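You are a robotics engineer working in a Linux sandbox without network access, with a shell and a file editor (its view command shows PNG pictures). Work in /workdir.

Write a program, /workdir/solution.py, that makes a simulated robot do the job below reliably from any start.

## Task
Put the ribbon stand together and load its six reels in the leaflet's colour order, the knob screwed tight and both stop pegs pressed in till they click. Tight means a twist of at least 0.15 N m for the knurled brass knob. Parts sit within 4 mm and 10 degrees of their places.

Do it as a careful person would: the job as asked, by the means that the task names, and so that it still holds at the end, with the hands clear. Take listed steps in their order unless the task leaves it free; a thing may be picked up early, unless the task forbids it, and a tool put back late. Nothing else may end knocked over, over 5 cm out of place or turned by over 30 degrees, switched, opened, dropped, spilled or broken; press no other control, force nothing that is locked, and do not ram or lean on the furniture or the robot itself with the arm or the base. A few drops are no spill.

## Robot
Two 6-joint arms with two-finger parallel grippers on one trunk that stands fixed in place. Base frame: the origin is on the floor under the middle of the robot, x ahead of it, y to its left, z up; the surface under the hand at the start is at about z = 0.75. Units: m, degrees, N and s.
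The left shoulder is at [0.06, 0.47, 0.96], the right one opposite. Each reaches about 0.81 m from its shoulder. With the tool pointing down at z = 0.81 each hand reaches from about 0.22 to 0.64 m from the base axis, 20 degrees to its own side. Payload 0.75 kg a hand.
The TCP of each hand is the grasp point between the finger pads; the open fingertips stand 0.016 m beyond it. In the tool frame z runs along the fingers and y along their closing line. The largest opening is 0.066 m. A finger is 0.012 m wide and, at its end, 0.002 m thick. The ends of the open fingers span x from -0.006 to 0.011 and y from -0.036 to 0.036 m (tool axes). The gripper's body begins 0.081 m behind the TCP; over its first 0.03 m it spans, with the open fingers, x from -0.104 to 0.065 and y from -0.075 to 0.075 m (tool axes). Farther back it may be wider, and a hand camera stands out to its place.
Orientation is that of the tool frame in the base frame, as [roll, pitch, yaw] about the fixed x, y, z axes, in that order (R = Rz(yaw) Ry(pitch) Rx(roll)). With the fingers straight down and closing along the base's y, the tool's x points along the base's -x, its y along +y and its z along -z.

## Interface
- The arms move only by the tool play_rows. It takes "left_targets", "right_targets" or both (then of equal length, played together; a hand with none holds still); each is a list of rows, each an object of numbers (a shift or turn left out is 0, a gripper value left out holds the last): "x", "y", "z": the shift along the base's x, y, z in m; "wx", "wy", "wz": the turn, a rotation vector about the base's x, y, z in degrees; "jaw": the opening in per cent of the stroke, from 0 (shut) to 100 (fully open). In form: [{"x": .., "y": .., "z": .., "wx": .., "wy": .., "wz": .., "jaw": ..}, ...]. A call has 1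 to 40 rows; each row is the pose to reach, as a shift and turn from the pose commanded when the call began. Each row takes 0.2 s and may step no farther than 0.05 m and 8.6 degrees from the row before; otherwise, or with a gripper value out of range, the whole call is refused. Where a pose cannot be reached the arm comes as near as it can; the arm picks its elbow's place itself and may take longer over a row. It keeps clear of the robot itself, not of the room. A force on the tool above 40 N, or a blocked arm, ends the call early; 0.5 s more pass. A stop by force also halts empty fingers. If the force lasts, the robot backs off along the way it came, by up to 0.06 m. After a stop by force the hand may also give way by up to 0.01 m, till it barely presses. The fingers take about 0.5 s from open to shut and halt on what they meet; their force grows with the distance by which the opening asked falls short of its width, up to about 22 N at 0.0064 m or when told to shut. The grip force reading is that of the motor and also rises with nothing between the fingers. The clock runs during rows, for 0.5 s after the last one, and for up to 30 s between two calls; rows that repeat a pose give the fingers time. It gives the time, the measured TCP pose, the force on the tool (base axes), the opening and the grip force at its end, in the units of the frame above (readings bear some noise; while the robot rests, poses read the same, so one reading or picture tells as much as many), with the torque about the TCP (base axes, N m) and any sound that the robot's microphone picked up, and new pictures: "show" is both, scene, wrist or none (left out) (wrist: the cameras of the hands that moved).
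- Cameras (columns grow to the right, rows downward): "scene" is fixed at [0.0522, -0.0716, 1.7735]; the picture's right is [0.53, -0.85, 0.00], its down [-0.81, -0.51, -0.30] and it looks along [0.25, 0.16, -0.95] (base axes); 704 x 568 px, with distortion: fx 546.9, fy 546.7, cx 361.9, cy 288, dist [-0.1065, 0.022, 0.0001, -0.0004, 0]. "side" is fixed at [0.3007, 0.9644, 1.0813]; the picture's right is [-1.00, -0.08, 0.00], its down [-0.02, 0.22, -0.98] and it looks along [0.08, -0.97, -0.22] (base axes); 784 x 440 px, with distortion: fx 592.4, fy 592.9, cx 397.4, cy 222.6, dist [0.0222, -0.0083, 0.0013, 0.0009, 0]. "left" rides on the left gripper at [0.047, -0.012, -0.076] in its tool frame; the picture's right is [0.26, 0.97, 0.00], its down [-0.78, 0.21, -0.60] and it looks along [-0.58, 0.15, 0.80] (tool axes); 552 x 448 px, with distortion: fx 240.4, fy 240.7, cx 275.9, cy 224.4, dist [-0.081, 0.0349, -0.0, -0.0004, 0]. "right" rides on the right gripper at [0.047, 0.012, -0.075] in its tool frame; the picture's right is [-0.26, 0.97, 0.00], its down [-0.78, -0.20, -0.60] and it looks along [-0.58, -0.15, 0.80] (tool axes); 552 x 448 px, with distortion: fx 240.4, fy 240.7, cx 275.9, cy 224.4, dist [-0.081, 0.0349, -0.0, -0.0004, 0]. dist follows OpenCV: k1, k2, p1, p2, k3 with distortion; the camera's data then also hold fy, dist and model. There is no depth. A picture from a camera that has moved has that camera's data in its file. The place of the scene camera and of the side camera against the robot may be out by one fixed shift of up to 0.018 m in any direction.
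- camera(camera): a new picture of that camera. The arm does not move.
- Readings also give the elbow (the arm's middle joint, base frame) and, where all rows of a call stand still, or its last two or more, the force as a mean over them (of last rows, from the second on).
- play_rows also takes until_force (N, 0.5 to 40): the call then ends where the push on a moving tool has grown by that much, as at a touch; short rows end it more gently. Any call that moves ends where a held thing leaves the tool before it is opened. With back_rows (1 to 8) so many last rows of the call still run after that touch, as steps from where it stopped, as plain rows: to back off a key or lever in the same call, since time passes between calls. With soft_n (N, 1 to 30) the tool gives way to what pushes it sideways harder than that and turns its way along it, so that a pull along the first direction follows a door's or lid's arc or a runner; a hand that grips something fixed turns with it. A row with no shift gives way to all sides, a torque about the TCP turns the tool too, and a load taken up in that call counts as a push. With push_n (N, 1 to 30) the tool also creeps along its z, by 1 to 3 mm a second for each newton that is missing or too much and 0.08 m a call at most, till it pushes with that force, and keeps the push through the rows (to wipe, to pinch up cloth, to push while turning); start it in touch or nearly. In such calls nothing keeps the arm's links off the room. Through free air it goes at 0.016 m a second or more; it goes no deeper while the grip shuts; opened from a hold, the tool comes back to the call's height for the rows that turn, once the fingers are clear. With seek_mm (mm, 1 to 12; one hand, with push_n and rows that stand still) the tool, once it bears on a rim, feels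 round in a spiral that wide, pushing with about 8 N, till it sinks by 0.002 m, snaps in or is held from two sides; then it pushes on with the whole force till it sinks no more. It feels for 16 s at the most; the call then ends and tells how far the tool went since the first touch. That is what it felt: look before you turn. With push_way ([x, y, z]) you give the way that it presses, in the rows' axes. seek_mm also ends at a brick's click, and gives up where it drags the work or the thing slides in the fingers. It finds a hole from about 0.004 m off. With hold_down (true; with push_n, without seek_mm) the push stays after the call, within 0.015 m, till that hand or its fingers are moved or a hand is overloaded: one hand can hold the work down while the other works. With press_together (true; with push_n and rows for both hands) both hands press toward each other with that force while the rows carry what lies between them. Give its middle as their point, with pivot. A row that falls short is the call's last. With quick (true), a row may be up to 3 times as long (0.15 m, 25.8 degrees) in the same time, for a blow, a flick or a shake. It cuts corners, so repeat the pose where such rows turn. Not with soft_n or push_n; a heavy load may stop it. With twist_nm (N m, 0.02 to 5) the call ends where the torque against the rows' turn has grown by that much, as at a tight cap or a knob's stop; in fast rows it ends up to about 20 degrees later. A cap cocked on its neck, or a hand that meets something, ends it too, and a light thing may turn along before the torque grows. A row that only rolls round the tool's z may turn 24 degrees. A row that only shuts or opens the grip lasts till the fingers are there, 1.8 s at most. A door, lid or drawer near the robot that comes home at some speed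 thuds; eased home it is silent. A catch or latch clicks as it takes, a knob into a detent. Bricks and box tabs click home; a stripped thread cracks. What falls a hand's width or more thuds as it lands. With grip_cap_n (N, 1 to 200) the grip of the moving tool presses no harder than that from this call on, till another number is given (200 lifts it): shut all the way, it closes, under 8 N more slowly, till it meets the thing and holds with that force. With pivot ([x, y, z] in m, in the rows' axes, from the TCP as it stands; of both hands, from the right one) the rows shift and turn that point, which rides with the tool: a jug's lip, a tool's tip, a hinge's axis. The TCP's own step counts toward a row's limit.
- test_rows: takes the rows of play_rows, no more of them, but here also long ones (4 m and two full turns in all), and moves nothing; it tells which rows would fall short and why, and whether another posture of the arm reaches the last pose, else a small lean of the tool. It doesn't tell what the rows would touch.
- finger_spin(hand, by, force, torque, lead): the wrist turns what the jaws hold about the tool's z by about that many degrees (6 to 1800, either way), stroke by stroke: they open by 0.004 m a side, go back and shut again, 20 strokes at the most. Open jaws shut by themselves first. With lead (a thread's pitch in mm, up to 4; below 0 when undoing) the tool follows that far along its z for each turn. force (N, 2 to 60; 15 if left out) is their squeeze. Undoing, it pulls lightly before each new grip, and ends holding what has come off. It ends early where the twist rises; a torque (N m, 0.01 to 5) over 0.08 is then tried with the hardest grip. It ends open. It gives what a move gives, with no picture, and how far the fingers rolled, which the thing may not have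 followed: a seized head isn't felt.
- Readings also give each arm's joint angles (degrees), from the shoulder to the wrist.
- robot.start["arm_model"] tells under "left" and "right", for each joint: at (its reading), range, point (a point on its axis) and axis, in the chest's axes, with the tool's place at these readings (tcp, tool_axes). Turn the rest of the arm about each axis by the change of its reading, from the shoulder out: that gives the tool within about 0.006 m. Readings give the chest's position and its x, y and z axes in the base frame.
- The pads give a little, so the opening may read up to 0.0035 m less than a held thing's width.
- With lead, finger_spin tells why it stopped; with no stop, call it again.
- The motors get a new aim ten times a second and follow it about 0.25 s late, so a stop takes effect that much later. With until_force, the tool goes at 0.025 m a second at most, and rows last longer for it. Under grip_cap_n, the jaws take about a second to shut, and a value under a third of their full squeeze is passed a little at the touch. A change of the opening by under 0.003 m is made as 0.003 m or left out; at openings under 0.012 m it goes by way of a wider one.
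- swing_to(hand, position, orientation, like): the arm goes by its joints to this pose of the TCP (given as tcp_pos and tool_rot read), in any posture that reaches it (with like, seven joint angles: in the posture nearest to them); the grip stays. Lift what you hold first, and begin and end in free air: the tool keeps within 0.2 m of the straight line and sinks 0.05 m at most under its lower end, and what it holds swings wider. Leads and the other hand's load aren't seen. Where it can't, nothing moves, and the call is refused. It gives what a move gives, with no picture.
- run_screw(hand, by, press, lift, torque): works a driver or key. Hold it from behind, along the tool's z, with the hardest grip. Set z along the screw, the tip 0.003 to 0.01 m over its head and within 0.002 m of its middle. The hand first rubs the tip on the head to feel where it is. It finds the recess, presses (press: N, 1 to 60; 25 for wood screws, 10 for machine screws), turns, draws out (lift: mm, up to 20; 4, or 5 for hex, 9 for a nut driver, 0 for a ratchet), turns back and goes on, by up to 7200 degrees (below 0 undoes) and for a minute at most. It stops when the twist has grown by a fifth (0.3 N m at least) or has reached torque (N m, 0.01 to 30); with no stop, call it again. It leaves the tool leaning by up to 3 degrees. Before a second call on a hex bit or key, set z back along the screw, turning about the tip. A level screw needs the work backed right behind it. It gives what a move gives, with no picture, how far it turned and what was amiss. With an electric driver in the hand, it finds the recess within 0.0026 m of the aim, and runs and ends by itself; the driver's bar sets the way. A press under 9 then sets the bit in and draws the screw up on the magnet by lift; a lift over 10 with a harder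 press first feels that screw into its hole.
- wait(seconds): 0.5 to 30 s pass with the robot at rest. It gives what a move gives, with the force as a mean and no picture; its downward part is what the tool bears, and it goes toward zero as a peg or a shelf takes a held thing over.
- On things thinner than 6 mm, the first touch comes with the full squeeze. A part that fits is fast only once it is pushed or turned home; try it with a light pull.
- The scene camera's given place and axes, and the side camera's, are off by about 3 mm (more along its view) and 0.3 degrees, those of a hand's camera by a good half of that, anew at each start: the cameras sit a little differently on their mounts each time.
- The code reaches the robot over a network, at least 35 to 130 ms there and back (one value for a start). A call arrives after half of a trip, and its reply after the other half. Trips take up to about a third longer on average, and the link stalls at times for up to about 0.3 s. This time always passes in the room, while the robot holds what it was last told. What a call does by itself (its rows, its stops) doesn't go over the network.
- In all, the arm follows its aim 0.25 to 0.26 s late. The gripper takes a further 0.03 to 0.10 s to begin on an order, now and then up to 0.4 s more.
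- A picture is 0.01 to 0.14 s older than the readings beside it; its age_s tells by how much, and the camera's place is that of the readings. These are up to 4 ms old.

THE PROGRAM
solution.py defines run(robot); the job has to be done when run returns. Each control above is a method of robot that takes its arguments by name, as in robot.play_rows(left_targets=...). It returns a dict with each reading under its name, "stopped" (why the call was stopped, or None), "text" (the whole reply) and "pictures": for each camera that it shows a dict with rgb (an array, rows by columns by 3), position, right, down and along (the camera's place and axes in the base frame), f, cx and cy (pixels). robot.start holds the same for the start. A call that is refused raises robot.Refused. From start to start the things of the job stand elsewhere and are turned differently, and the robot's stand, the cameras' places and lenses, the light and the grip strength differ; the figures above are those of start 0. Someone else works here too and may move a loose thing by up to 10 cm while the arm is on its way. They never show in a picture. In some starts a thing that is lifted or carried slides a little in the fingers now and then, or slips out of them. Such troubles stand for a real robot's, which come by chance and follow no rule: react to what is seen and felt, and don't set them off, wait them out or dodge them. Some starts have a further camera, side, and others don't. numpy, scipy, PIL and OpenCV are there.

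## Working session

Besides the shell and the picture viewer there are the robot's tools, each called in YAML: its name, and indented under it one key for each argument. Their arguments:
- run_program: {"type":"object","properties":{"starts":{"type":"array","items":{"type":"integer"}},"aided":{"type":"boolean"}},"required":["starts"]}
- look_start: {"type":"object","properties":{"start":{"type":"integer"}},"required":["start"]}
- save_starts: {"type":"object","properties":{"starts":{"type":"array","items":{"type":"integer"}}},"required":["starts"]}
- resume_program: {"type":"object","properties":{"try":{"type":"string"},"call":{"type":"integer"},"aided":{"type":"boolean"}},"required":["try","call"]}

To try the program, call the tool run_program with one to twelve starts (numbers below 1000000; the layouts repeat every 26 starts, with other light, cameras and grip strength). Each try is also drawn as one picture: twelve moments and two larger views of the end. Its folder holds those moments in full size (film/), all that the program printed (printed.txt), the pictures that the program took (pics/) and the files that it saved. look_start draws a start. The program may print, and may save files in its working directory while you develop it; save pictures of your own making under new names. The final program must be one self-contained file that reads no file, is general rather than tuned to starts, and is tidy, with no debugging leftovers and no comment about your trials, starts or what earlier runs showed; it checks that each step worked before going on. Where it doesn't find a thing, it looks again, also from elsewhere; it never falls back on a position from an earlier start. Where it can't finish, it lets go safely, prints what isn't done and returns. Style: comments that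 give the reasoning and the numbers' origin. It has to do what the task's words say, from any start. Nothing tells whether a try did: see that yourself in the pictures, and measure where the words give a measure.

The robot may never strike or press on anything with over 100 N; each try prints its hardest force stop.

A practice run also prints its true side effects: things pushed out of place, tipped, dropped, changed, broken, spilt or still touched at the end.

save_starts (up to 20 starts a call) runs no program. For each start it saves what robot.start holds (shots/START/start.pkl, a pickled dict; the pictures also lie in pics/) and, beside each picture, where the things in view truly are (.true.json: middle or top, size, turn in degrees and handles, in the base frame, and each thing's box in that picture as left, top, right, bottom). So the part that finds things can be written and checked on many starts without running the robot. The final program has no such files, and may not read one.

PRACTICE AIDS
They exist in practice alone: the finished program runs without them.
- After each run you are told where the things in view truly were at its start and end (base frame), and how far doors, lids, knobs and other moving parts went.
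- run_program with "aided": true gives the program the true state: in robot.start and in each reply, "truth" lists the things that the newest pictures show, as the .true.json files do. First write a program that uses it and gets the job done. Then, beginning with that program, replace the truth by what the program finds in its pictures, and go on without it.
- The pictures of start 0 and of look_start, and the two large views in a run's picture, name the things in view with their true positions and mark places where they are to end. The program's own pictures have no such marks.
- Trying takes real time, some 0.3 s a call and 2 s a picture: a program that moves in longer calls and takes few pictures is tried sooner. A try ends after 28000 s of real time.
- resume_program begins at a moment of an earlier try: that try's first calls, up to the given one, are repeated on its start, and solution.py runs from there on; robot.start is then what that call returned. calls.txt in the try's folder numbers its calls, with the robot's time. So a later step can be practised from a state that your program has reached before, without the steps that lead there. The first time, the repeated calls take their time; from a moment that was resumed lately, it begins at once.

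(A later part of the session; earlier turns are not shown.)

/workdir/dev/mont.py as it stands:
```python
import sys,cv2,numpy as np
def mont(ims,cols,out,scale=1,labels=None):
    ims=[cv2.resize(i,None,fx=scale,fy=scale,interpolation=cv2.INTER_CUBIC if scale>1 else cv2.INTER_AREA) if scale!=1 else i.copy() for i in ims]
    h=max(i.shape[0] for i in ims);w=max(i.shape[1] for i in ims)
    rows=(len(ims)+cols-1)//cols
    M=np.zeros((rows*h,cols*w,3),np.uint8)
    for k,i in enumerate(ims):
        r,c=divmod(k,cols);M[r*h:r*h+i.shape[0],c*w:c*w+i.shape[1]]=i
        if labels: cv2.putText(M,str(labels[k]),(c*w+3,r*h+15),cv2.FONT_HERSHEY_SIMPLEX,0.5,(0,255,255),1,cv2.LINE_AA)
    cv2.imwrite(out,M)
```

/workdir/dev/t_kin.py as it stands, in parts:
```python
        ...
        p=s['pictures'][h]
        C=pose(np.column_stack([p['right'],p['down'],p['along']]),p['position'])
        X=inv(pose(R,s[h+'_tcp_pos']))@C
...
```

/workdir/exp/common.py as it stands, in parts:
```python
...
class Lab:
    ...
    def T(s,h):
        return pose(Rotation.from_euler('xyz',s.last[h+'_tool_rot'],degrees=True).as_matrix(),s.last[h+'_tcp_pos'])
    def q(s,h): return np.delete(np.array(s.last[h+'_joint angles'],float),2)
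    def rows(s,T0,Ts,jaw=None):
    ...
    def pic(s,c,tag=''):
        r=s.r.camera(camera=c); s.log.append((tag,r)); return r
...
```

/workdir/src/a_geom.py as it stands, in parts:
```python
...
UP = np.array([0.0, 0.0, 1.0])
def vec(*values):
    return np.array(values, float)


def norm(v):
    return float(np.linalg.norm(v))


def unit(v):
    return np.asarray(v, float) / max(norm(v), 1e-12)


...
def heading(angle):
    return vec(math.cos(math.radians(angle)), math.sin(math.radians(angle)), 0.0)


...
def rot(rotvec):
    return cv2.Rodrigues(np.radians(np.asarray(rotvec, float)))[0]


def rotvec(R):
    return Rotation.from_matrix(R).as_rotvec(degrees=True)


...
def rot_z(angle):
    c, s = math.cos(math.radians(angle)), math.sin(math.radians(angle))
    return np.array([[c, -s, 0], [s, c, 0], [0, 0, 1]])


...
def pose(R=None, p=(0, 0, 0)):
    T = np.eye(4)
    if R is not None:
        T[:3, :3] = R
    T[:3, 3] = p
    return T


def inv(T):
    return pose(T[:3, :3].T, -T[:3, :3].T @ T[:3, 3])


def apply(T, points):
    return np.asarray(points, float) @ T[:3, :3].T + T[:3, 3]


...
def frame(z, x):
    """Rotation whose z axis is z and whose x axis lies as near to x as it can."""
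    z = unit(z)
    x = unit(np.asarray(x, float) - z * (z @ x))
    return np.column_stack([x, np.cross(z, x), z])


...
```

View /workdir/v/a.png

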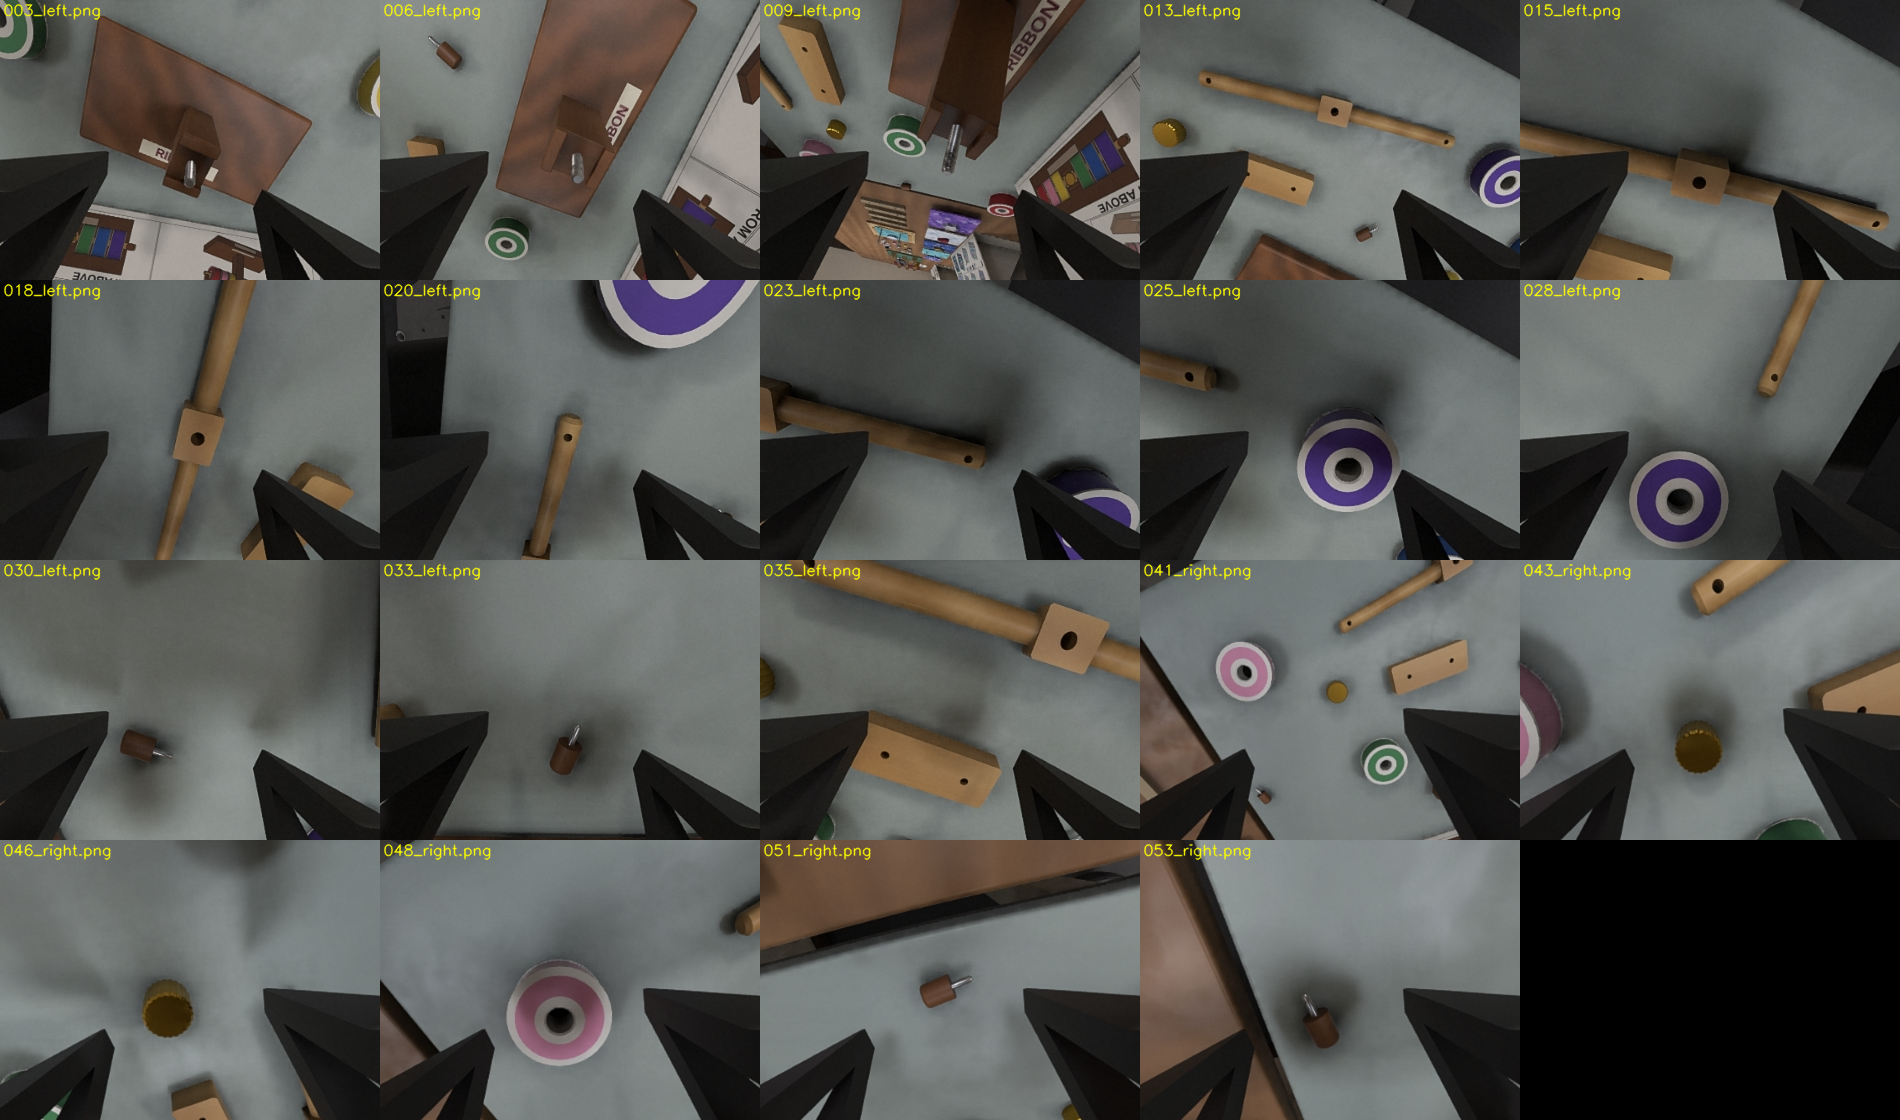

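View /workdir/v/b.png

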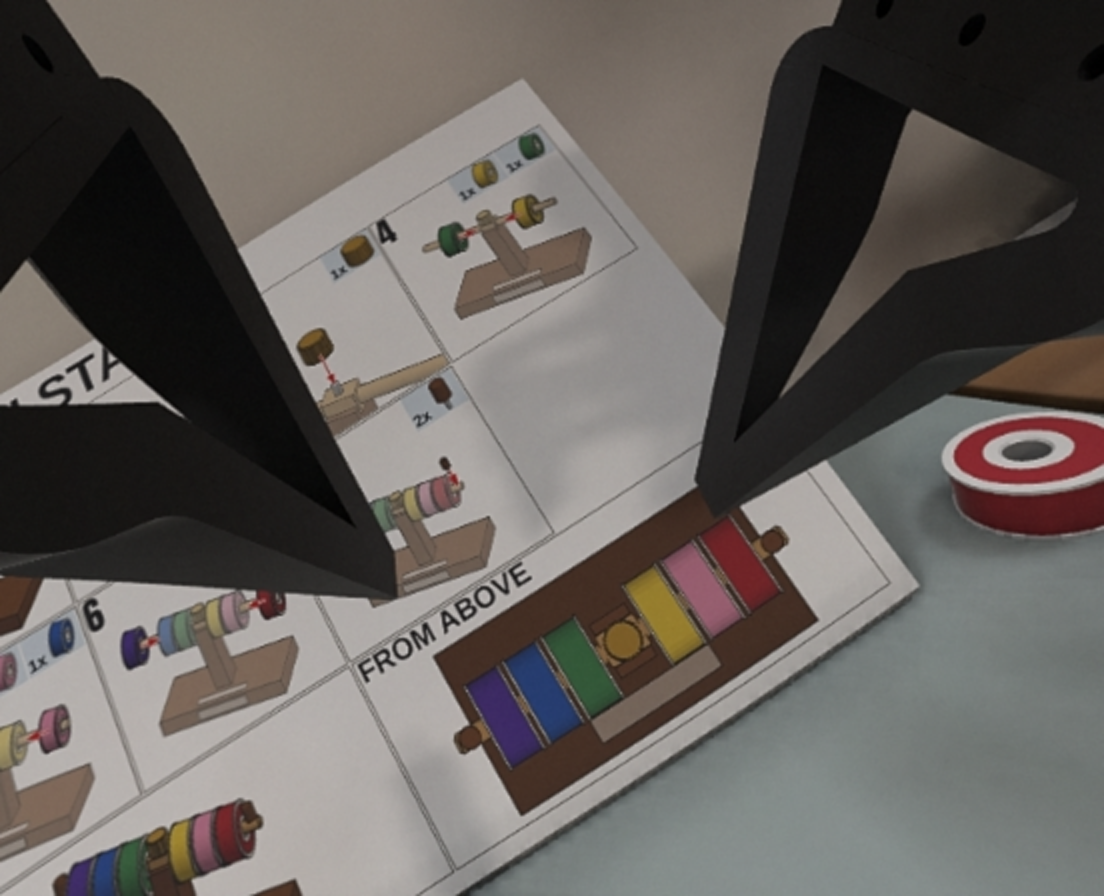

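```bash
cd /workdir; cat > src/b_fit.py <<'E'
# ---------------------------------------------------------------------------
# Pictures, and fitting the edges of a known shape to them.
# ---------------------------------------------------------------------------
class Picture:
    """One camera picture with its lens and the place that the robot gives for it."""

    def __init__(self, data):
        self.rgb = np.asarray(data["rgb"], np.float32)
        self.soft = cv2.GaussianBlur(self.rgb, (0, 0), 0.7)
        self.height, self.width = self.rgb.shape[:2]
        self.f = float(data["f"])
        self.K = np.array([[self.f, 0, data["cx"]], [0, data.get("fy", self.f), data["cy"]], [0, 0, 1]])
        self.dist = np.array(data.get("dist", np.zeros(5)), float)
        self.place = pose(frame(data["along"], data["right"]), data["position"])
        self.hidden = np.zeros((self.height, self.width), bool)

    def project(self, points):
        """Pixels of points given in the camera's axes."""
        points = np.asarray(points, float)
        xy = np.clip(points[..., :2] / np.maximum(points[..., 2:], 1e-4), -2.5, 2.5)
        x, y = xy[..., 0], xy[..., 1]
        k1, k2, p1, p2, k3 = self.dist
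        r2 = x * x + y * y
        gain = 1 + r2 * (k1 + r2 * (k2 + r2 * k3))
        u = x * gain + 2 * p1 * x * y + p2 * (r2 + 2 * x * x)
        v = y * gain + 2 * p2 * x * y + p1 * (r2 + 2 * y * y)
        return np.stack([self.K[0, 0] * u + self.K[0, 2], self.K[1, 1] * v + self.K[1, 2]], -1)

    def rays(self, pixels):
        """Directions (z = 1) in the camera's axes for pixels."""
        xy = cv2.undistortPoints(np.asarray(pixels, float).reshape(-1, 1, 2), self.K, self.dist)[:, 0]
        return np.column_stack([xy, np.ones(len(xy))])

    def sample(self, image, pixels):
        pixels = np.asarray(pixels, np.float32)
        return cv2.remap(image, pixels[..., 0], pixels[..., 1], cv2.INTER_LINEAR, borderMode=cv2.BORDER_REPLICATE)

    def shows(self, pixels):
        """Which pixels lie inside the picture and off the fingers."""
        u, v = np.rint(pixels[..., 0]).astype(int), np.rint(pixels[..., 1]).astype(int)
        inside = (u > 2) & (v > 2) & (u < self.width - 3) & (v < self.height - 3)
        return inside & ~self.hidden[np.clip(v, 0, self.height - 1), np.clip(u, 0, self.width - 1)]


# Which way the colour (R, G, B) changes on leaving one stuff for another (None: whatever is
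# behind, mostly the grey table). Red against blue tells wood from grey without heeding shadows.
ANY_STEP = vec(0, 0, 0)
LIGHTER = vec(0.45, 0.45, 0.45)
COOLER = vec(-1.0, 0.2, 0.8)


def colour_step(inside, outside):
    if inside == outside:
        return ANY_STEP
    if (inside, outside) == ("beech", "walnut"):
        return -LIGHTER
    if inside == "steel":
        return -COOLER if outside else ANY_STEP
    if inside == "brass":
        return vec(-0.3, -0.5, 1.0) if outside is None else ANY_STEP
    if inside in ("walnut", "beech") and outside in (None, "card", "steel"):
        return COOLER
    return ANY_STEP


class Shape:
    """A part as boxes and round rods along its own axes, with flat marks on their faces."""

    def __init__(self, spacing):
        self.spacing = spacing
        self.solids = []
        self.fixed = []

    def _add(self, points, along, face_a, face_b, out, solid, step):
        columns = [np.broadcast_to(c, points.shape) for c in (points, along, face_a, face_b, out, step)]
        self.fixed.append(np.column_stack(columns + [np.full(len(points), solid)]))

    def _between(self, a, b):
        count = max(2, int(norm(b - a) / self.spacing))
        return a + np.outer((np.arange(count) + 0.5) / count, b - a)

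    def _around(self, axis, radius):
        count = max(20, int(2 * math.pi * radius / self.spacing))
        turn = np.arange(count) * 2 * math.pi / count
        radial = np.zeros((count, 3))
        radial[:, (axis + 1) % 3], radial[:, (axis + 2) % 3] = np.cos(turn), np.sin(turn)
        return radial, np.cross(np.eye(3)[axis], radial)

    def box(self, low, high, stuff, edges=True):
        ends = np.array([low, high], float)
        self.solids.append(dict(low=ends[0], high=ends[1], stuff=stuff, axis=None))
        for i, j, k in ((0, 1, 2), (1, 2, 0), (2, 0, 1)) if edges else ():
            for a, b in ((0, 0), (0, 1), (1, 0), (1, 1)):
                line = ends.copy()
                line[:, j], line[:, k] = ends[a, j], ends[b, k]
                face_a, face_b = np.eye(3)[j] * (2 * a - 1), np.eye(3)[k] * (2 * b - 1)
                self._add(self._between(*line), np.eye(3)[i], face_a, face_b, face_a + face_b,
                          len(self.solids) - 1, ANY_STEP)

    def rod(self, axis, start, length, radius, stuff, rims=(0, 1), sides=True):
        start = np.array(start, float)
        direction = np.eye(3)[axis]
        self.solids.append(dict(low=start, high=start + length * direction, stuff=stuff, axis=axis,
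                                radius=radius, sides=sides))
        radial, along = self._around(axis, radius)
        for end in rims:
            cap = direction * (2 * end - 1)
            self._add(start + end * length * direction + radius * radial, along, cap, radial, cap + radial,
                      len(self.solids) - 1, ANY_STEP)

    def ring(self, centre, axis, facing, radius, step):
        """A circle drawn on a face; `step` is the change of colour going outward."""
        radial, along = self._around(axis, radius)
        face = facing * np.eye(3)[axis]
        self._add(np.array(centre, float) + radius * radial, along, face, face, radial, -1, step)

    def patch(self, centre, half_a, half_b, face, step):
        """A rectangle drawn on a face."""
        centre, half_a, half_b = (np.array(v, float) for v in (centre, half_a, half_b))
        for out, along in ((half_a, half_b), (-half_a, half_b), (half_b, half_a), (-half_b, half_a)):
            self._add(self._between(centre + out - along, centre + out + along), unit(along),
                      face, face, unit(out), -1, step)

    def spans(self, eye, rays):
        """Where each ray (eye + t * ray) enters and leaves each solid: two arrays, solids by rays."""
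        rays = np.where(np.abs(rays) < 1e-9, 1e-9, rays)
        enter, leave = [], []
        for s in self.solids:
            t = np.stack([(s["low"] - eye) / rays, (s["high"] - eye) / rays])
            if s["axis"] is None:
                near, far = t.min(0).max(1), t.max(0).min(1)
            else:
                across = [k for k in range(3) if k != s["axis"]]
                o, d = (eye - s["low"])[across], rays[:, across]
                a, b = (d * d).sum(1), d @ o
                root = b * b - a * (o @ o - s["radius"] ** 2)
                half = np.where(root > 0, np.sqrt(np.abs(root)), -1.0)
                near = np.maximum((-b - half) / a, t.min(0)[:, s["axis"]])
                far = np.minimum((-b + half) / a, t.max(0)[:, s["axis"]])
            hit = (far > near) & (far > 0)
            enter.append(np.where(hit, near, np.inf))
            leave.append(np.where(hit, far, -np.inf))
        return np.array(enter), np.array(leave)

    def hides(self, eye, points):
        """Which points lie behind the shape; a graze of under 1 mm is an edge of its own."""
        rays = points - eye
        length = np.linalg.norm(rays, axis=1)
        enter, leave = self.spans(eye, rays / length[:, None])
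        return (np.minimum(leave, length) - enter > 0.001).any(0)

    def edges(self, eye):
        """The edge points seen from `eye`: place, direction, outward side and colour step."""
        rows = list(self.fixed)
        for index, s in enumerate(self.solids):
            if s["axis"] is None or not s["sides"]:
                continue
            direction = np.eye(3)[s["axis"]]
            toward = (eye - s["low"]) * (1 - direction)
            cos = s["radius"] / norm(toward)
            for sign in (-1, 1) if cos < 1 else ():
                out = cos * unit(toward) + sign * math.sqrt(1 - cos * cos) * np.cross(direction, unit(toward))
                points = self._between(s["low"], s["high"]) + s["radius"] * out
                columns = (points, direction, toward, -toward, out, ANY_STEP)
                rows.append(np.column_stack([np.broadcast_to(c, points.shape) for c in columns]
                                            + [np.full(len(points), index)]))
        rows = np.vstack(rows)
        view = eye - rows[:, :3]
        view /= np.linalg.norm(view, axis=1)[:, None]
        front_a, front_b = (rows[:, 6:9] * view).sum(1), (rows[:, 9:12] * view).sum(1)
        keep = np.where(rows[:, 18] < 0, front_a > 0.15, (front_a > 0) | (front_b > 0))
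        keep &= np.abs((rows[:, 3:6] * view).sum(1)) < 0.97
        keep[keep] = ~self.hides(eye, rows[keep, :3])
        rows, outline = rows[keep], ((front_a > 0) != (front_b > 0))[keep]
        points, out, step = rows[:, :3], rows[:, 12:15], rows[:, 15:18].copy()
        enter, _ = self.spans(eye, points + 0.0007 * out - eye)
        behind = np.where(np.isfinite(enter.min(0)), enter.argmin(0), -1)
        stuffs = [s["stuff"] for s in self.solids] + [None]
        for own, other in set(zip(rows[outline, 18].astype(int), behind[outline])):
            step[outline & (rows[:, 18] == own) & (behind == other)] = colour_step(stuffs[own], stuffs[other])
        return points, rows[:, 3:6], out, step


def visible_edges(picture, shape, X, screens=()):
    """Edge points of `shape` at pose X (camera axes), with their pixels and outward picture normals.

    `screens` are (shape, pose) pairs of other things that may stand in front.
    """
    points, along, out, step = shape.edges(inv(X)[:3, 3])
    seen = apply(X, points)
    pixels = picture.project(seen)
    keep = (seen[:, 2] > 0.02) & picture.shows(pixels)
    for other, Y in screens:
        keep &= ~other.hides(inv(Y)[:3, 3], apply(inv(Y), seen))
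    points, along, out, step, pixels = (a[keep] for a in (points, along, out, step, pixels))
    tangent = picture.project(apply(X, points + 1e-4 * along)) - pixels
    stretch = np.linalg.norm(tangent, axis=1) + 1e-9
    normal = tangent[:, ::-1] * (1, -1) / stretch[:, None]
    normal *= np.sign(((picture.project(apply(X, points + 1e-4 * out)) - pixels) * normal).sum(1) + 1e-12)[:, None]
    # Points closer than 3 px share their error, so they count for less; so do edges of unknown colours.
    weight = np.minimum(1.0, stretch * 1e4 * shape.spacing / 3.0) * np.where(step.any(1), 1.0, 0.5)
    return points, pixels, normal, step, weight


def edge_profiles(picture, pixels, normal, step, offsets):
    """How strongly the expected colour step shows at each offset along each normal."""
    spots = pixels[:, None] + offsets[None, :, None] * normal[:, None]
    side = normal[:, None, ::-1] * (1, -1)
    colours = sum(picture.sample(picture.soft, spots + k * side) for k in (-1, 0, 1)) / 3
    slope = np.gradient(colours, offsets, axis=1)
    response = np.where(step.any(1)[:, None], (slope * step[:, None]).sum(2), 0.6 * np.linalg.norm(slope, axis=2))
    return response * picture.shows(spots), colours.mean(2)


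def twist(X, delta):
    """X moved by a turn (rad) and a shift (m) given in its own axes."""
    return X @ pose(cv2.Rodrigues(delta[:3])[0], delta[3:])


class Fit:
    """A fitted pose, the share of the expected edges that were found, their amount and the pose's covariance."""

    def __init__(self, X, share=0.0, amount=0.0, covariance=None):
        self.X, self.share, self.amount, self.covariance = X, share, amount, covariance


def fit_shape(picture, shape, X, spread, reaches=(8, 5, 3, 2, 2), screens=(), prior=None):
    """Refine pose X (camera axes) so that the shape's edges lie on the picture's.

    `spread` gives how far the pose may stray from `prior` (X if left out): three turns in
    degrees and three shifts in m, in the shape's axes. `reaches` are the search widths in px.
    """
    prior = X if prior is None else prior
    stiffness = 1.0 / np.concatenate([np.radians(spread[:3]), spread[3:]]) ** 2
    result = Fit(X)
    for reach in reaches:
        points, pixels, normal, step, weight = visible_edges(picture, shape, X, screens)
        if len(points) < 8:
            return Fit(X)
        offsets = np.arange(-reach - 1, reach + 1.01, 0.5)
        response, light = edge_profiles(picture, pixels, normal, step, offsets)
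        contrast = response / (light + 20.0)
        peak = np.zeros(response.shape, bool)
        peak[:, 1:-1] = (response[:, 1:-1] >= response[:, :-2]) & (response[:, 1:-1] > response[:, 2:])
        # A step of 1.5 % of the brightness per px stands clear of the grain.
        merit = np.where(peak & (contrast > 0.015), contrast / (np.abs(contrast) + 0.06), 0.0)
        best = (merit * np.exp(-0.5 * (offsets / (0.8 * reach)) ** 2)).argmax(1).clip(1, len(offsets) - 2)
        rows = np.arange(len(best))
        a, b, c = (response[rows, best + k] for k in (-1, 0, 1))
        found = offsets[best] + 0.25 * np.clip((a - c) / np.minimum(a - 2 * b + c, -1e-6), -1, 1)
        trust = weight * merit[rows, best]
        goal = (pixels * normal).sum(1) + found
        probes = [twist(X, d) for d in np.eye(6) * 1e-5]
        J = np.column_stack([((picture.project(apply(P, points)) - pixels) * normal).sum(1) / 1e-5 for P in probes])
        for scale in (0.6 * reach, 0.4 * reach, 0.25 * reach):
            miss = goal - (picture.project(apply(X, points)) * normal).sum(1)
            w = trust / (1 + (miss / max(scale, 0.6)) ** 2) ** 2 / 0.5 ** 2
            away = inv(prior) @ X
            away = np.concatenate([cv2.Rodrigues(away[:3, :3])[0][:, 0], away[:3, :3].T @ away[:3, 3]])
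            H = J.T @ (J * w[:, None]) + np.diag(stiffness)
            X = twist(X, np.linalg.solve(H, J.T @ (w * miss) - stiffness * away))
        amount = float(weight[(trust > 0) & (np.abs(miss) < 1.0)].sum())
        result = Fit(X, amount / weight.sum(), amount, np.linalg.inv(H))
    return result


def slide_search(picture, shape, X, reach, screens=(), count=1):
    """Poses near X, turned about the camera, whose edges best meet the picture's within `reach` px."""
    points, pixels, normal, step, weight = visible_edges(picture, shape, X, screens)
    if len(points) < 8:
        return [X]
    every = slice(None, None, max(1, len(points) // 150))
    seen, normal, step, weight = apply(X, points[every]), normal[every], step[every], weight[every]
    image = cv2.GaussianBlur(picture.rgb, (0, 0), 1.8)
    scale = ~picture.hidden[..., None] / (image.mean(2, keepdims=True) + 20.0)
    slopes = [(np.gradient(image, axis=k) * scale).astype(np.float32) for k in (1, 0)]
    centre = unit(seen.mean(0))
    axes = frame(centre, (1, 0, 0))
    grid = np.arange(-reach, reach + 0.1, 2.0)
    turns = np.stack(np.meshgrid(grid, grid), -1).reshape(-1, 2) / picture.f
    turns = Rotation.from_rotvec(turns @ axes[:, :2].T).as_matrix()
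    spots = picture.project(seen @ turns.transpose(0, 2, 1))
    slope = sum(picture.sample(slopes[k], spots) * normal[:, k, None] for k in (0, 1))
    contrast = np.where(step.any(1), np.maximum((slope * step).sum(2), 0), 0.6 * np.linalg.norm(slope, axis=2))
    score = ((contrast / (contrast + 0.03)) @ weight).reshape(len(grid), -1)
    tops = np.flatnonzero(score == ndimage.maximum_filter(score, 5))
    return [pose(turns[k]) @ X for k in tops[np.argsort(-score.ravel()[tops])][:count]]


E
cat > dev/lib.py <<'E'
import sys,pickle,glob,json,time
sys.path.insert(0,'/workdir/dev')
from mont import mont
for f in sorted(glob.glob('/workdir/src/[a-y]_*.py')): exec(compile(open(f).read(),f,'exec'))
np.set_printoptions(precision=4,suppress=True,linewidth=200)
def overlay(pic,items,zoom=2,box=None):
    im=cv2.resize(pic.rgb.astype(np.uint8)[:,:,::-1],None,fx=zoom,fy=zoom,interpolation=cv2.INTER_CUBIC)
    allp=[]
    for k,(sh,X) in enumerate(items):
        _,px,n,st,w=visible_edges(pic,sh,X,[i for j,i in enumerate(items) if j!=k])
        allp.append(px)
        for p,s in zip(px,st):
            q=np.rint((p+0.5)*zoom-0.5).astype(int)
            cv2.circle(im,tuple(map(int,q)),1 if zoom>2.5 else 0,(0,255,0) if s.any() else (255,255,0),-1)
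    if box=='auto':
        p=np.vstack(allp); 
        if len(p)==0: return im
        lo=np.maximum(p.min(0)-10,0);hi=p.max(0)+10; box=[*lo,*hi]
    if box is not None:
        b=(np.array(box)*zoom).astype(int); im=im[b[1]:b[3],b[0]:b[2]]
    return im
def handlog(run):
    out=[];last=None
    for tag,r in pickle.load(open(f'/workdir/runs/{run}/log.pkl','rb')):
        if 'left_tcp_pos' in r: last=r
        for c,p in (r.get('pictures') or {}).items():
            out.append((tag,c,p,last,r.get('truth')))
    return out
def readT(r,h): return pose(Rotation.from_euler('xyz',r[h+'_tool_rot'],degrees=True).as_matrix(),r[h+'_tcp_pos'])
def darkmask(P):
    m=(P.soft.max(2)<55)&(P.soft.max(2)-P.soft.min(2)<9)
    m=cv2.morphologyEx(m.astype(np.uint8),cv2.MORPH_OPEN,np.ones((7,7)))
    n,lab=cv2.connectedComponents(m); keep=np.unique(lab[-60:]); m=np.isin(lab,keep[keep>0]).astype(np.uint8)
    P.hidden=cv2.dilate(m,np.ones((9,9)))>0
E
cat > dev/t_stand.py <<'E'
from lib import *
def stand(d):
    s=Shape(0.003)
    s.box((-d['L'],-d['W'],0.0005),(d['L'],d['W'],d['H']),'walnut')
    s.box((-d['px'],d['py0']-d['py'],d['H']-0.002),(d['px'],d['py0']+d['py'],d['pz']),'walnut')
    for sg in (-1,1):
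        y=sorted([d['py0']+sg*d['py'],d['py0']+sg*d['ly']])
        s.box((-d['px'],y[0],d['pz']-0.002),(d['px'],y[1],d['lz']),'walnut')
    s.rod(2,(0,d['py0'],d['pz']),d['sz']-d['pz'],d['sr'],'steel',rims=(1,))
    s.patch((0,d['by'],d['H']),(d['bx'],0,0),(0,d['bw'],0),UP,-LIGHTER)
    s.patch((0,-d['W'],d['fz']),(d['bx'],0,0),(0,0,d['fw']),vec(0,-1,0),-LIGHTER)
    return s
D=dict(L=0.0996,W=0.0496,H=0.0196,px=0.013,py=0.016,py0=0,pz=0.112,ly=0.011,lz=0.118,sz=0.141,sr=0.003,by=-0.035,bx=0.04,bw=0.007,fz=0.01,fw=0.007)
if __name__=='__main__':
  S=stand(D); W=pose(rot_z(77),(0.495,0.116,0.75)); ims=[]; keep=[]
  for run,tags in (('004_start0',['view0','view1','view2','view3','view4','view5','view6','view7']),('005_start0',['stud'])):
    for tag,c,p,r,_ in handlog(run):
        if tag not in tags: continue
        P=Picture(p); darkmask(P); X0=inv(P.place)@W; t=time.time()
        X=slide_search(P,S,X0,40)[0]
        F=fit_shape(P,S,X,vec(5,5,5,.02,.02,.02),(10,8,6,4,3,2,2))
        C=W@inv(F.X); T=readT(r,c); Tt=C@inv(P.place)@T
        print(tag,round(F.share,2),round(F.amount),(Tt[:3,3]-T[:3,3])*1000,rotvec(Tt[:3,:3]@T[:3,:3].T),r[c+'_joint angles'],round(time.time()-t,2))
        ims.append(cv2.resize(overlay(P,[(S,F.X)],3,'auto'),(620,520))); keep.append((p,F.X))
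  mont([ims[i] for i in (1,3,4,6,7,10)],3,'v/a.png'); pickle.dump(keep,open('v/stand_fits.pkl','wb'))
E
PYTHONPATH=dev python3 dev/t_stand.py
```

```text
Traceback (most recent call last):
  File "/workdir/dev/t_stand.py", line 1, in <module>
    from lib import *
  File "/workdir/dev/lib.py", line 3, in <module>
    from mont import mont
  File "/workdir/dev/mont.py", line 1, in <module>
    import sys,cv2,numpy as np
ModuleNotFoundError: No module named 'cv2'
```

View /workdir/v/a.png

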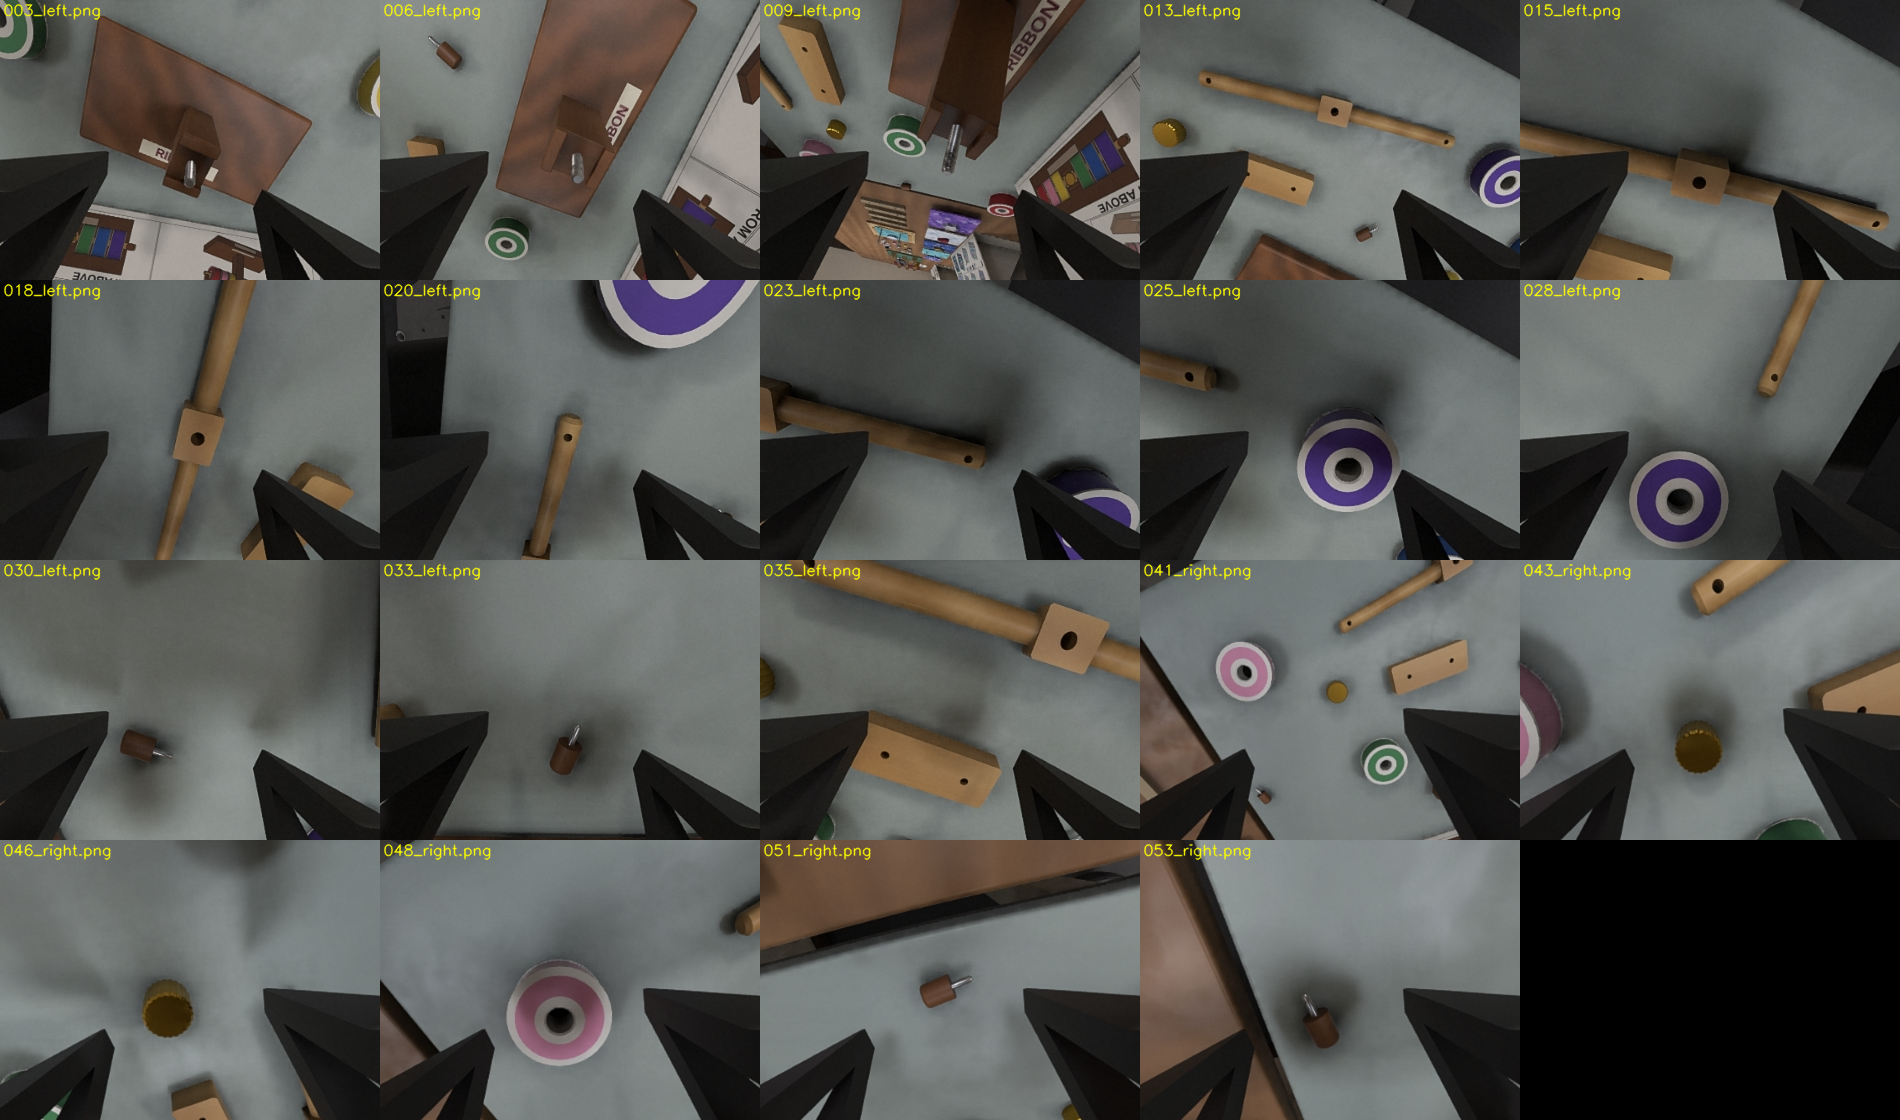

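```bash
cd /workdir; python3 dev/t_stand.py
```

```text
view0 0.92 232 [-2.3056 -0.4771  3.1071] [-2.0289  0.486   5.04  ] [35.1, 22.8, 0.0, 69.6, -0.7, 87.7, 35.8] 0.11
view1 0.9 282 [-1.7931  0.1112  0.6556] [-2.319   0.8952  4.5968] [39.4, 45.0, 0.0, 39.5, -0.5, 95.5, 39.1] 0.08
view2 0.82 213 [-0.6433 -1.3048  0.4204] [-1.7722  0.4511  4.8902] [39.1, 47.6, 0.0, 40.0, 0.9, 93.3, -50.7] 0.06
view3 0.71 207 [ 0.2655 -1.6688  0.3085] [-2.2293  0.4216  4.8494] [38.9, 47.4, 0.0, 43.6, 0.6, 91.3, -131.3] 0.07
view4 0.87 219 [-2.1271 -2.8821  1.2454] [-2.0209  0.5752  4.5348] [38.5, 50.5, 0.0, 35.2, 1.9, 98.2, 108.2] 0.06
view5 0.75 206 [ 6.9949  9.3648 -4.7288] [-3.8071  1.9477  2.9553] [17.9, 22.5, 0.0, 94.3, 49.3, 62.5, -95.1] 0.07
view6 0.81 183 [ 8.7481  6.1475 -1.3236] [-0.5122  3.4219  2.973 ] [1.6, 38.9, 0.0, 91.1, 69.7, 82.9, -131.0] 0.07
view7 0.87 230 [6.0662 5.2043 2.8261] [-0.9178  3.2224  3.9486] [3.5, 38.3, 0.0, 87.5, 60.4, 79.1, 57.1] 0.07
stud 0.83 270 [-1.1435 -0.6786  0.0217] [-2.2036  1.0033  4.7726] [39.4, 46.5, 0.0, 43.1, 0.2, 90.5, 29.3] 0.07
stud 0.88 230 [-0.5    -1.5745  0.4861] [-1.74    0.3709  4.9074] [39.2, 47.3, 0.0, 43.5, 0.1, 90.2, -60.9] 0.06
stud 0.77 173 [ 4.1953  0.0522 -0.0834] [-2.0938  2.5539  4.0366] [26.5, 35.7, 0.0, 73.3, 37.8, 64.8, -87.9] 0.05
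```

View /workdir/v/a.png

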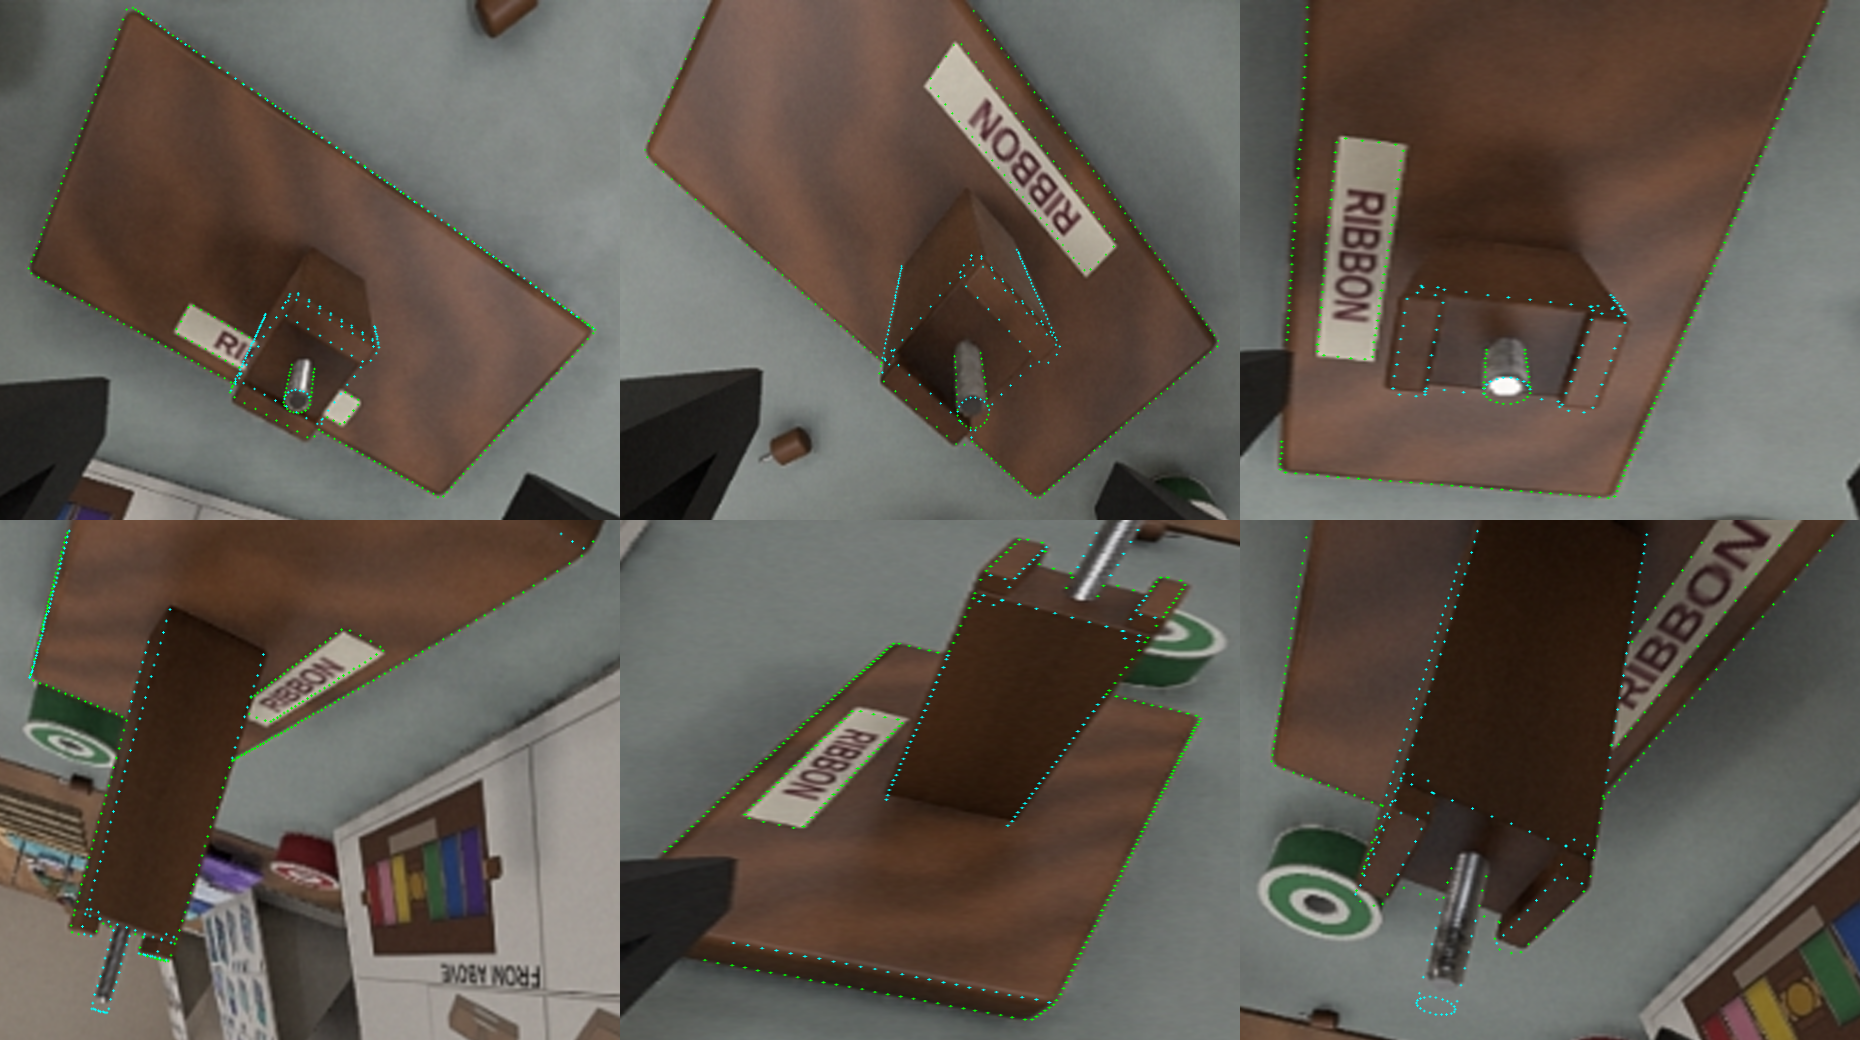

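```bash
cd /workdir; cat >> dev/lib.py <<'E'
def score(P,S,X,screens=()):
    pts,px,n,st,w=visible_edges(P,S,X,screens)
    if len(pts)<3: return 0,1e-9
    r,l=edge_profiles(P,px,n,st,np.array([-.5,0,.5])); c=np.maximum(r[:,1],0)/(l[:,1]+20)
    return (w*c/(c+0.1)).sum(),w.sum()
def calib(make,D,views,names,spread,rounds=2,stepmm=0.25,span=6):
    for it in range(rounds):
        for k in names:
            vals=D[k]+np.arange(-span,span+1)*stepmm*1e-3/(it+1); sc=[]
            for v in vals:
                S=make({**D,k:v}); a=np.array([score(P,S,fit_shape(P,S,X,spread,(2,)).X) for P,X in views]); sc.append(a[:,0].sum()/a[:,1].sum())
            D[k]=float(vals[np.argmax(ndimage.gaussian_filter1d(np.array(sc),0.8,mode='nearest'))])
            S=make(D); views[:]=[(P,fit_shape(P,S,X,spread,(3,2)).X) for P,X in views]
        print({k:round(v*1000,2) for k,v in D.items()})
    return D
E
cat > dev/c_stand.py <<'E'
from t_stand import *
views=[]
for p,X in pickle.load(open('v/stand_fits.pkl','rb')):
    P=Picture(p);darkmask(P);views.append((P,X))
D['sz']=0.138;D['sr']=0.0026
D=calib(stand,D,views,['H','px','py','pz','lz','ly','sz','sr','by','bw','bx','W'],vec(5,5,5,.02,.02,.02),stepmm=0.4,span=4)
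S=stand(D);mont([cv2.resize(overlay(views[i][0],[(S,views[i][1])],5,b),(500,500)) for i,b in ((4,(200,110,300,210)),(7,(220,0,320,100)),(10,(230,80,340,190)))],3,'v/a.png')
E
python3 dev/c_stand.py
cat > dev/c_parts.py <<'E'
from lib import *
def bar(d):
    s=Shape(0.0015)
    s.box((-d['hx'],-d['hy'],-d['hz']),(d['hx'],d['hy'],d['hz']),'beech')
    for sg in (-1,1):
        s.rod(0,(d['hx'] if sg>0 else -d['e'],0,0),d['e']-d['hx'],d['r'],'beech',rims=())
        s.rod(0,(d['e'] if sg>0 else -d['L'],0,0),d['L']-d['e'],d['r2'],'beech',rims=(int(sg>0),),sides=False)
        s.ring((sg*d['px'],0,d['pz']),2,1,d['pr'],LIGHTER)
    s.ring((0,0,d['hz']),2,1,d['hr'],LIGHTER)
    return s
DB=dict(hx=0.012,hy=0.010,hz=0.008,e=0.110,L=0.113,r=0.006,r2=0.004,px=0.104,pz=0.0058,pr=0.002,hr=0.003)
def reel(d):
    s=Shape(0.0015)
    s.rod(2,(0,0,-0.012),0.024,d['R'],'card',sides=False,rims=(1,))
    s.ring((0,0,0.012),2,1,d['r1'],LIGHTER);s.ring((0,0,0.012),2,1,d['r2'],-LIGHTER);s.ring((0,0,0.012),2,1,d['r3'],LIGHTER)
    return s
DR=dict(R=0.027,r1=0.023,r2=0.013,r3=0.007)
def peg(d):
    s=Shape(0.001)
    s.rod(2,(0,0,0),d['h'],d['R'],'walnut'); s.rod(2,(0,0,-d['l']),d['l'],d['r'],'steel',rims=(0,))
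    return s
DP=dict(R=0.0063,h=0.016,l=0.011,r=0.0016)
def knob(d):
    s=Shape(0.0015); s.rod(2,(0,0,0),d['h'],d['R'],'brass'); return s
DK=dict(R=0.0112,h=0.0165)
def lying(yaw,p): return pose(frame(heading(yaw),UP),p)
if __name__=='__main__':
  log=handlog('005_start0'); ims=[]
  E={'left':rot((-2,0.5,4.8)),'right':np.eye(3)}
  def get(tags,S,Ws,spread):
    out=[]
    for tag,c,p,r,_ in log:
        if tag not in tags or c not in Ws: continue
        P=Picture(p);darkmask(P); T=readT(r,c); C=pose(E[c]@T[:3,:3],T[:3,3])@inv(T)@P.place
        best=None
        for W in Ws[c]:
          for X in slide_search(P,S,inv(C)@W,36,count=3):
            F=fit_shape(P,S,X,spread,(8,6,4,3,2,2))
            if best is None or F.amount>best.amount: best=F
        print(tag,c,round(best.share,2),round(best.amount)); out.append((P,best.X))
    return out
  v=get(['bar','barend','block'],bar(DB),{'left':[pose(rot_z(-83),(0.269,0.06,0.758))]},vec(2,3,5,.01,.01,.01))
  calib(bar,DB,v,['hx','hy','r','px','pr','hr','e','r2','pz'],vec(2,3,5,.01,.01,.01),stepmm=0.3,span=4)
  ims+=[overlay(v[2][0],[(bar(DB),v[2][1])],6,(240,110,340,210)),overlay(v[3][0],[(bar(DB),v[3][1])],6,(230,110,330,210))]
  v=get(['reel'],reel(DR),{'left':[pose(None,(0.27,0.251,0.762))],'right':[pose(None,(0.285,-0.155,0.762))]},vec(3,3,.1,.01,.01,.01))
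  calib(reel,DR,v,['r1','r2','r3'],vec(3,3,.1,.01,.01,.01))
  ims+=[cv2.resize(overlay(v[0][0],[(reel(DR),v[0][1])],5,'auto'),(600,600))]
  v=get(['peg'],peg(DP),{'left':[lying(a,(0.378,0.145,0.7565)) for a in range(0,360,20)],'right':[lying(a,(0.427,-0.214,0.7565)) for a in range(0,360,20)]},vec(15,3,.1,.005,.01,.01))
  calib(peg,DP,v,['h','l','r'],vec(15,3,.1,.005,.01,.01))
  ims+=[cv2.resize(overlay(v[i][0],[(peg(DP),v[i][1])],9,'auto'),(600,600)) for i in (0,3)]
  v=get(['knob'],knob(DK),{'right':[pose(None,(0.338,-0.075,0.75))]},vec(2,2,.1,.01,.01,.005))
  calib(knob,DK,v,['h'],vec(2,2,.1,.01,.01,.005))
  ims+=[cv2.resize(overlay(v[i][0],[(knob(DK),v[i][1])],9,'auto'),(600,600)) for i in (2,)]
  mont(ims,3,'v/b.png',0.8)
E
python3 dev/c_parts.py
```

```text
{'L': 99.6, 'W': 49.6, 'H': 19.6, 'px': 11.8, 'py': 16.8, 'py0': 0, 'pz': 112.0, 'ly': 11.0, 'lz': 117.6, 'sz': 138.4, 'sr': 3.0, 'by': -34.6, 'bx': 40.8, 'bw': 7.4, 'fz': 10.0, 'fw': 7.0}
{'L': 99.6, 'W': 49.4, 'H': 20.4, 'px': 11.8, 'py': 16.8, 'py0': 0, 'pz': 111.8, 'ly': 11.0, 'lz': 117.8, 'sz': 137.6, 'sr': 3.0, 'by': -34.8, 'bx': 40.8, 'bw': 7.4, 'fz': 10.0, 'fw': 7.0}
bar left 0.9 209
bar left 0.92 285
bar left 0.87 208
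barend left 0.98 199
barend left 0.89 226
block left 0.89 254
{'hx': 13.2, 'hy': 10.0, 'hz': 8.0, 'e': 111.2, 'L': 113.0, 'r': 6.0, 'r2': 2.8, 'px': 104.3, 'pz': 6.1, 'pr': 1.7, 'hr': 3.3}
{'hx': 13.05, 'hy': 10.0, 'hz': 8.0, 'e': 111.8, 'L': 113.0, 'r': 6.0, 'r2': 3.4, 'px': 104.15, 'pz': 5.95, 'pr': 1.85, 'hr': 3.15}
reel left 1.0 207
reel left 1.0 202
reel right 0.99 219
{'R': 27.0, 'r1': 22.75, 'r2': 13.0, 'r3': 6.75}
{'R': 27.0, 'r1': 22.75, 'r2': 13.0, 'r3': 6.75}
peg left 0.98 45
peg left 0.83 43
peg right 0.83 39
peg right 0.88 49
{'R': 6.3, 'h': 16.0, 'l': 10.5, 'r': 1.1}
{'R': 6.3, 'h': 15.25, 'l': 10.25, 'r': 1.1}
knob right 0.75 19
knob right 0.89 55
knob right 0.88 58
{'R': 11.2, 'h': 15.25}
{'R': 11.2, 'h': 14.88}
```

```bash
cd /workdir; python3 -c "
import cv2,numpy as np
a=cv2.imread('v/a.png');b=cv2.imread('v/b.png');cv2.imwrite('v/c.png',np.vstack([cv2.resize(a,(1440,480)),b]))"
```

```text
(no output)
```

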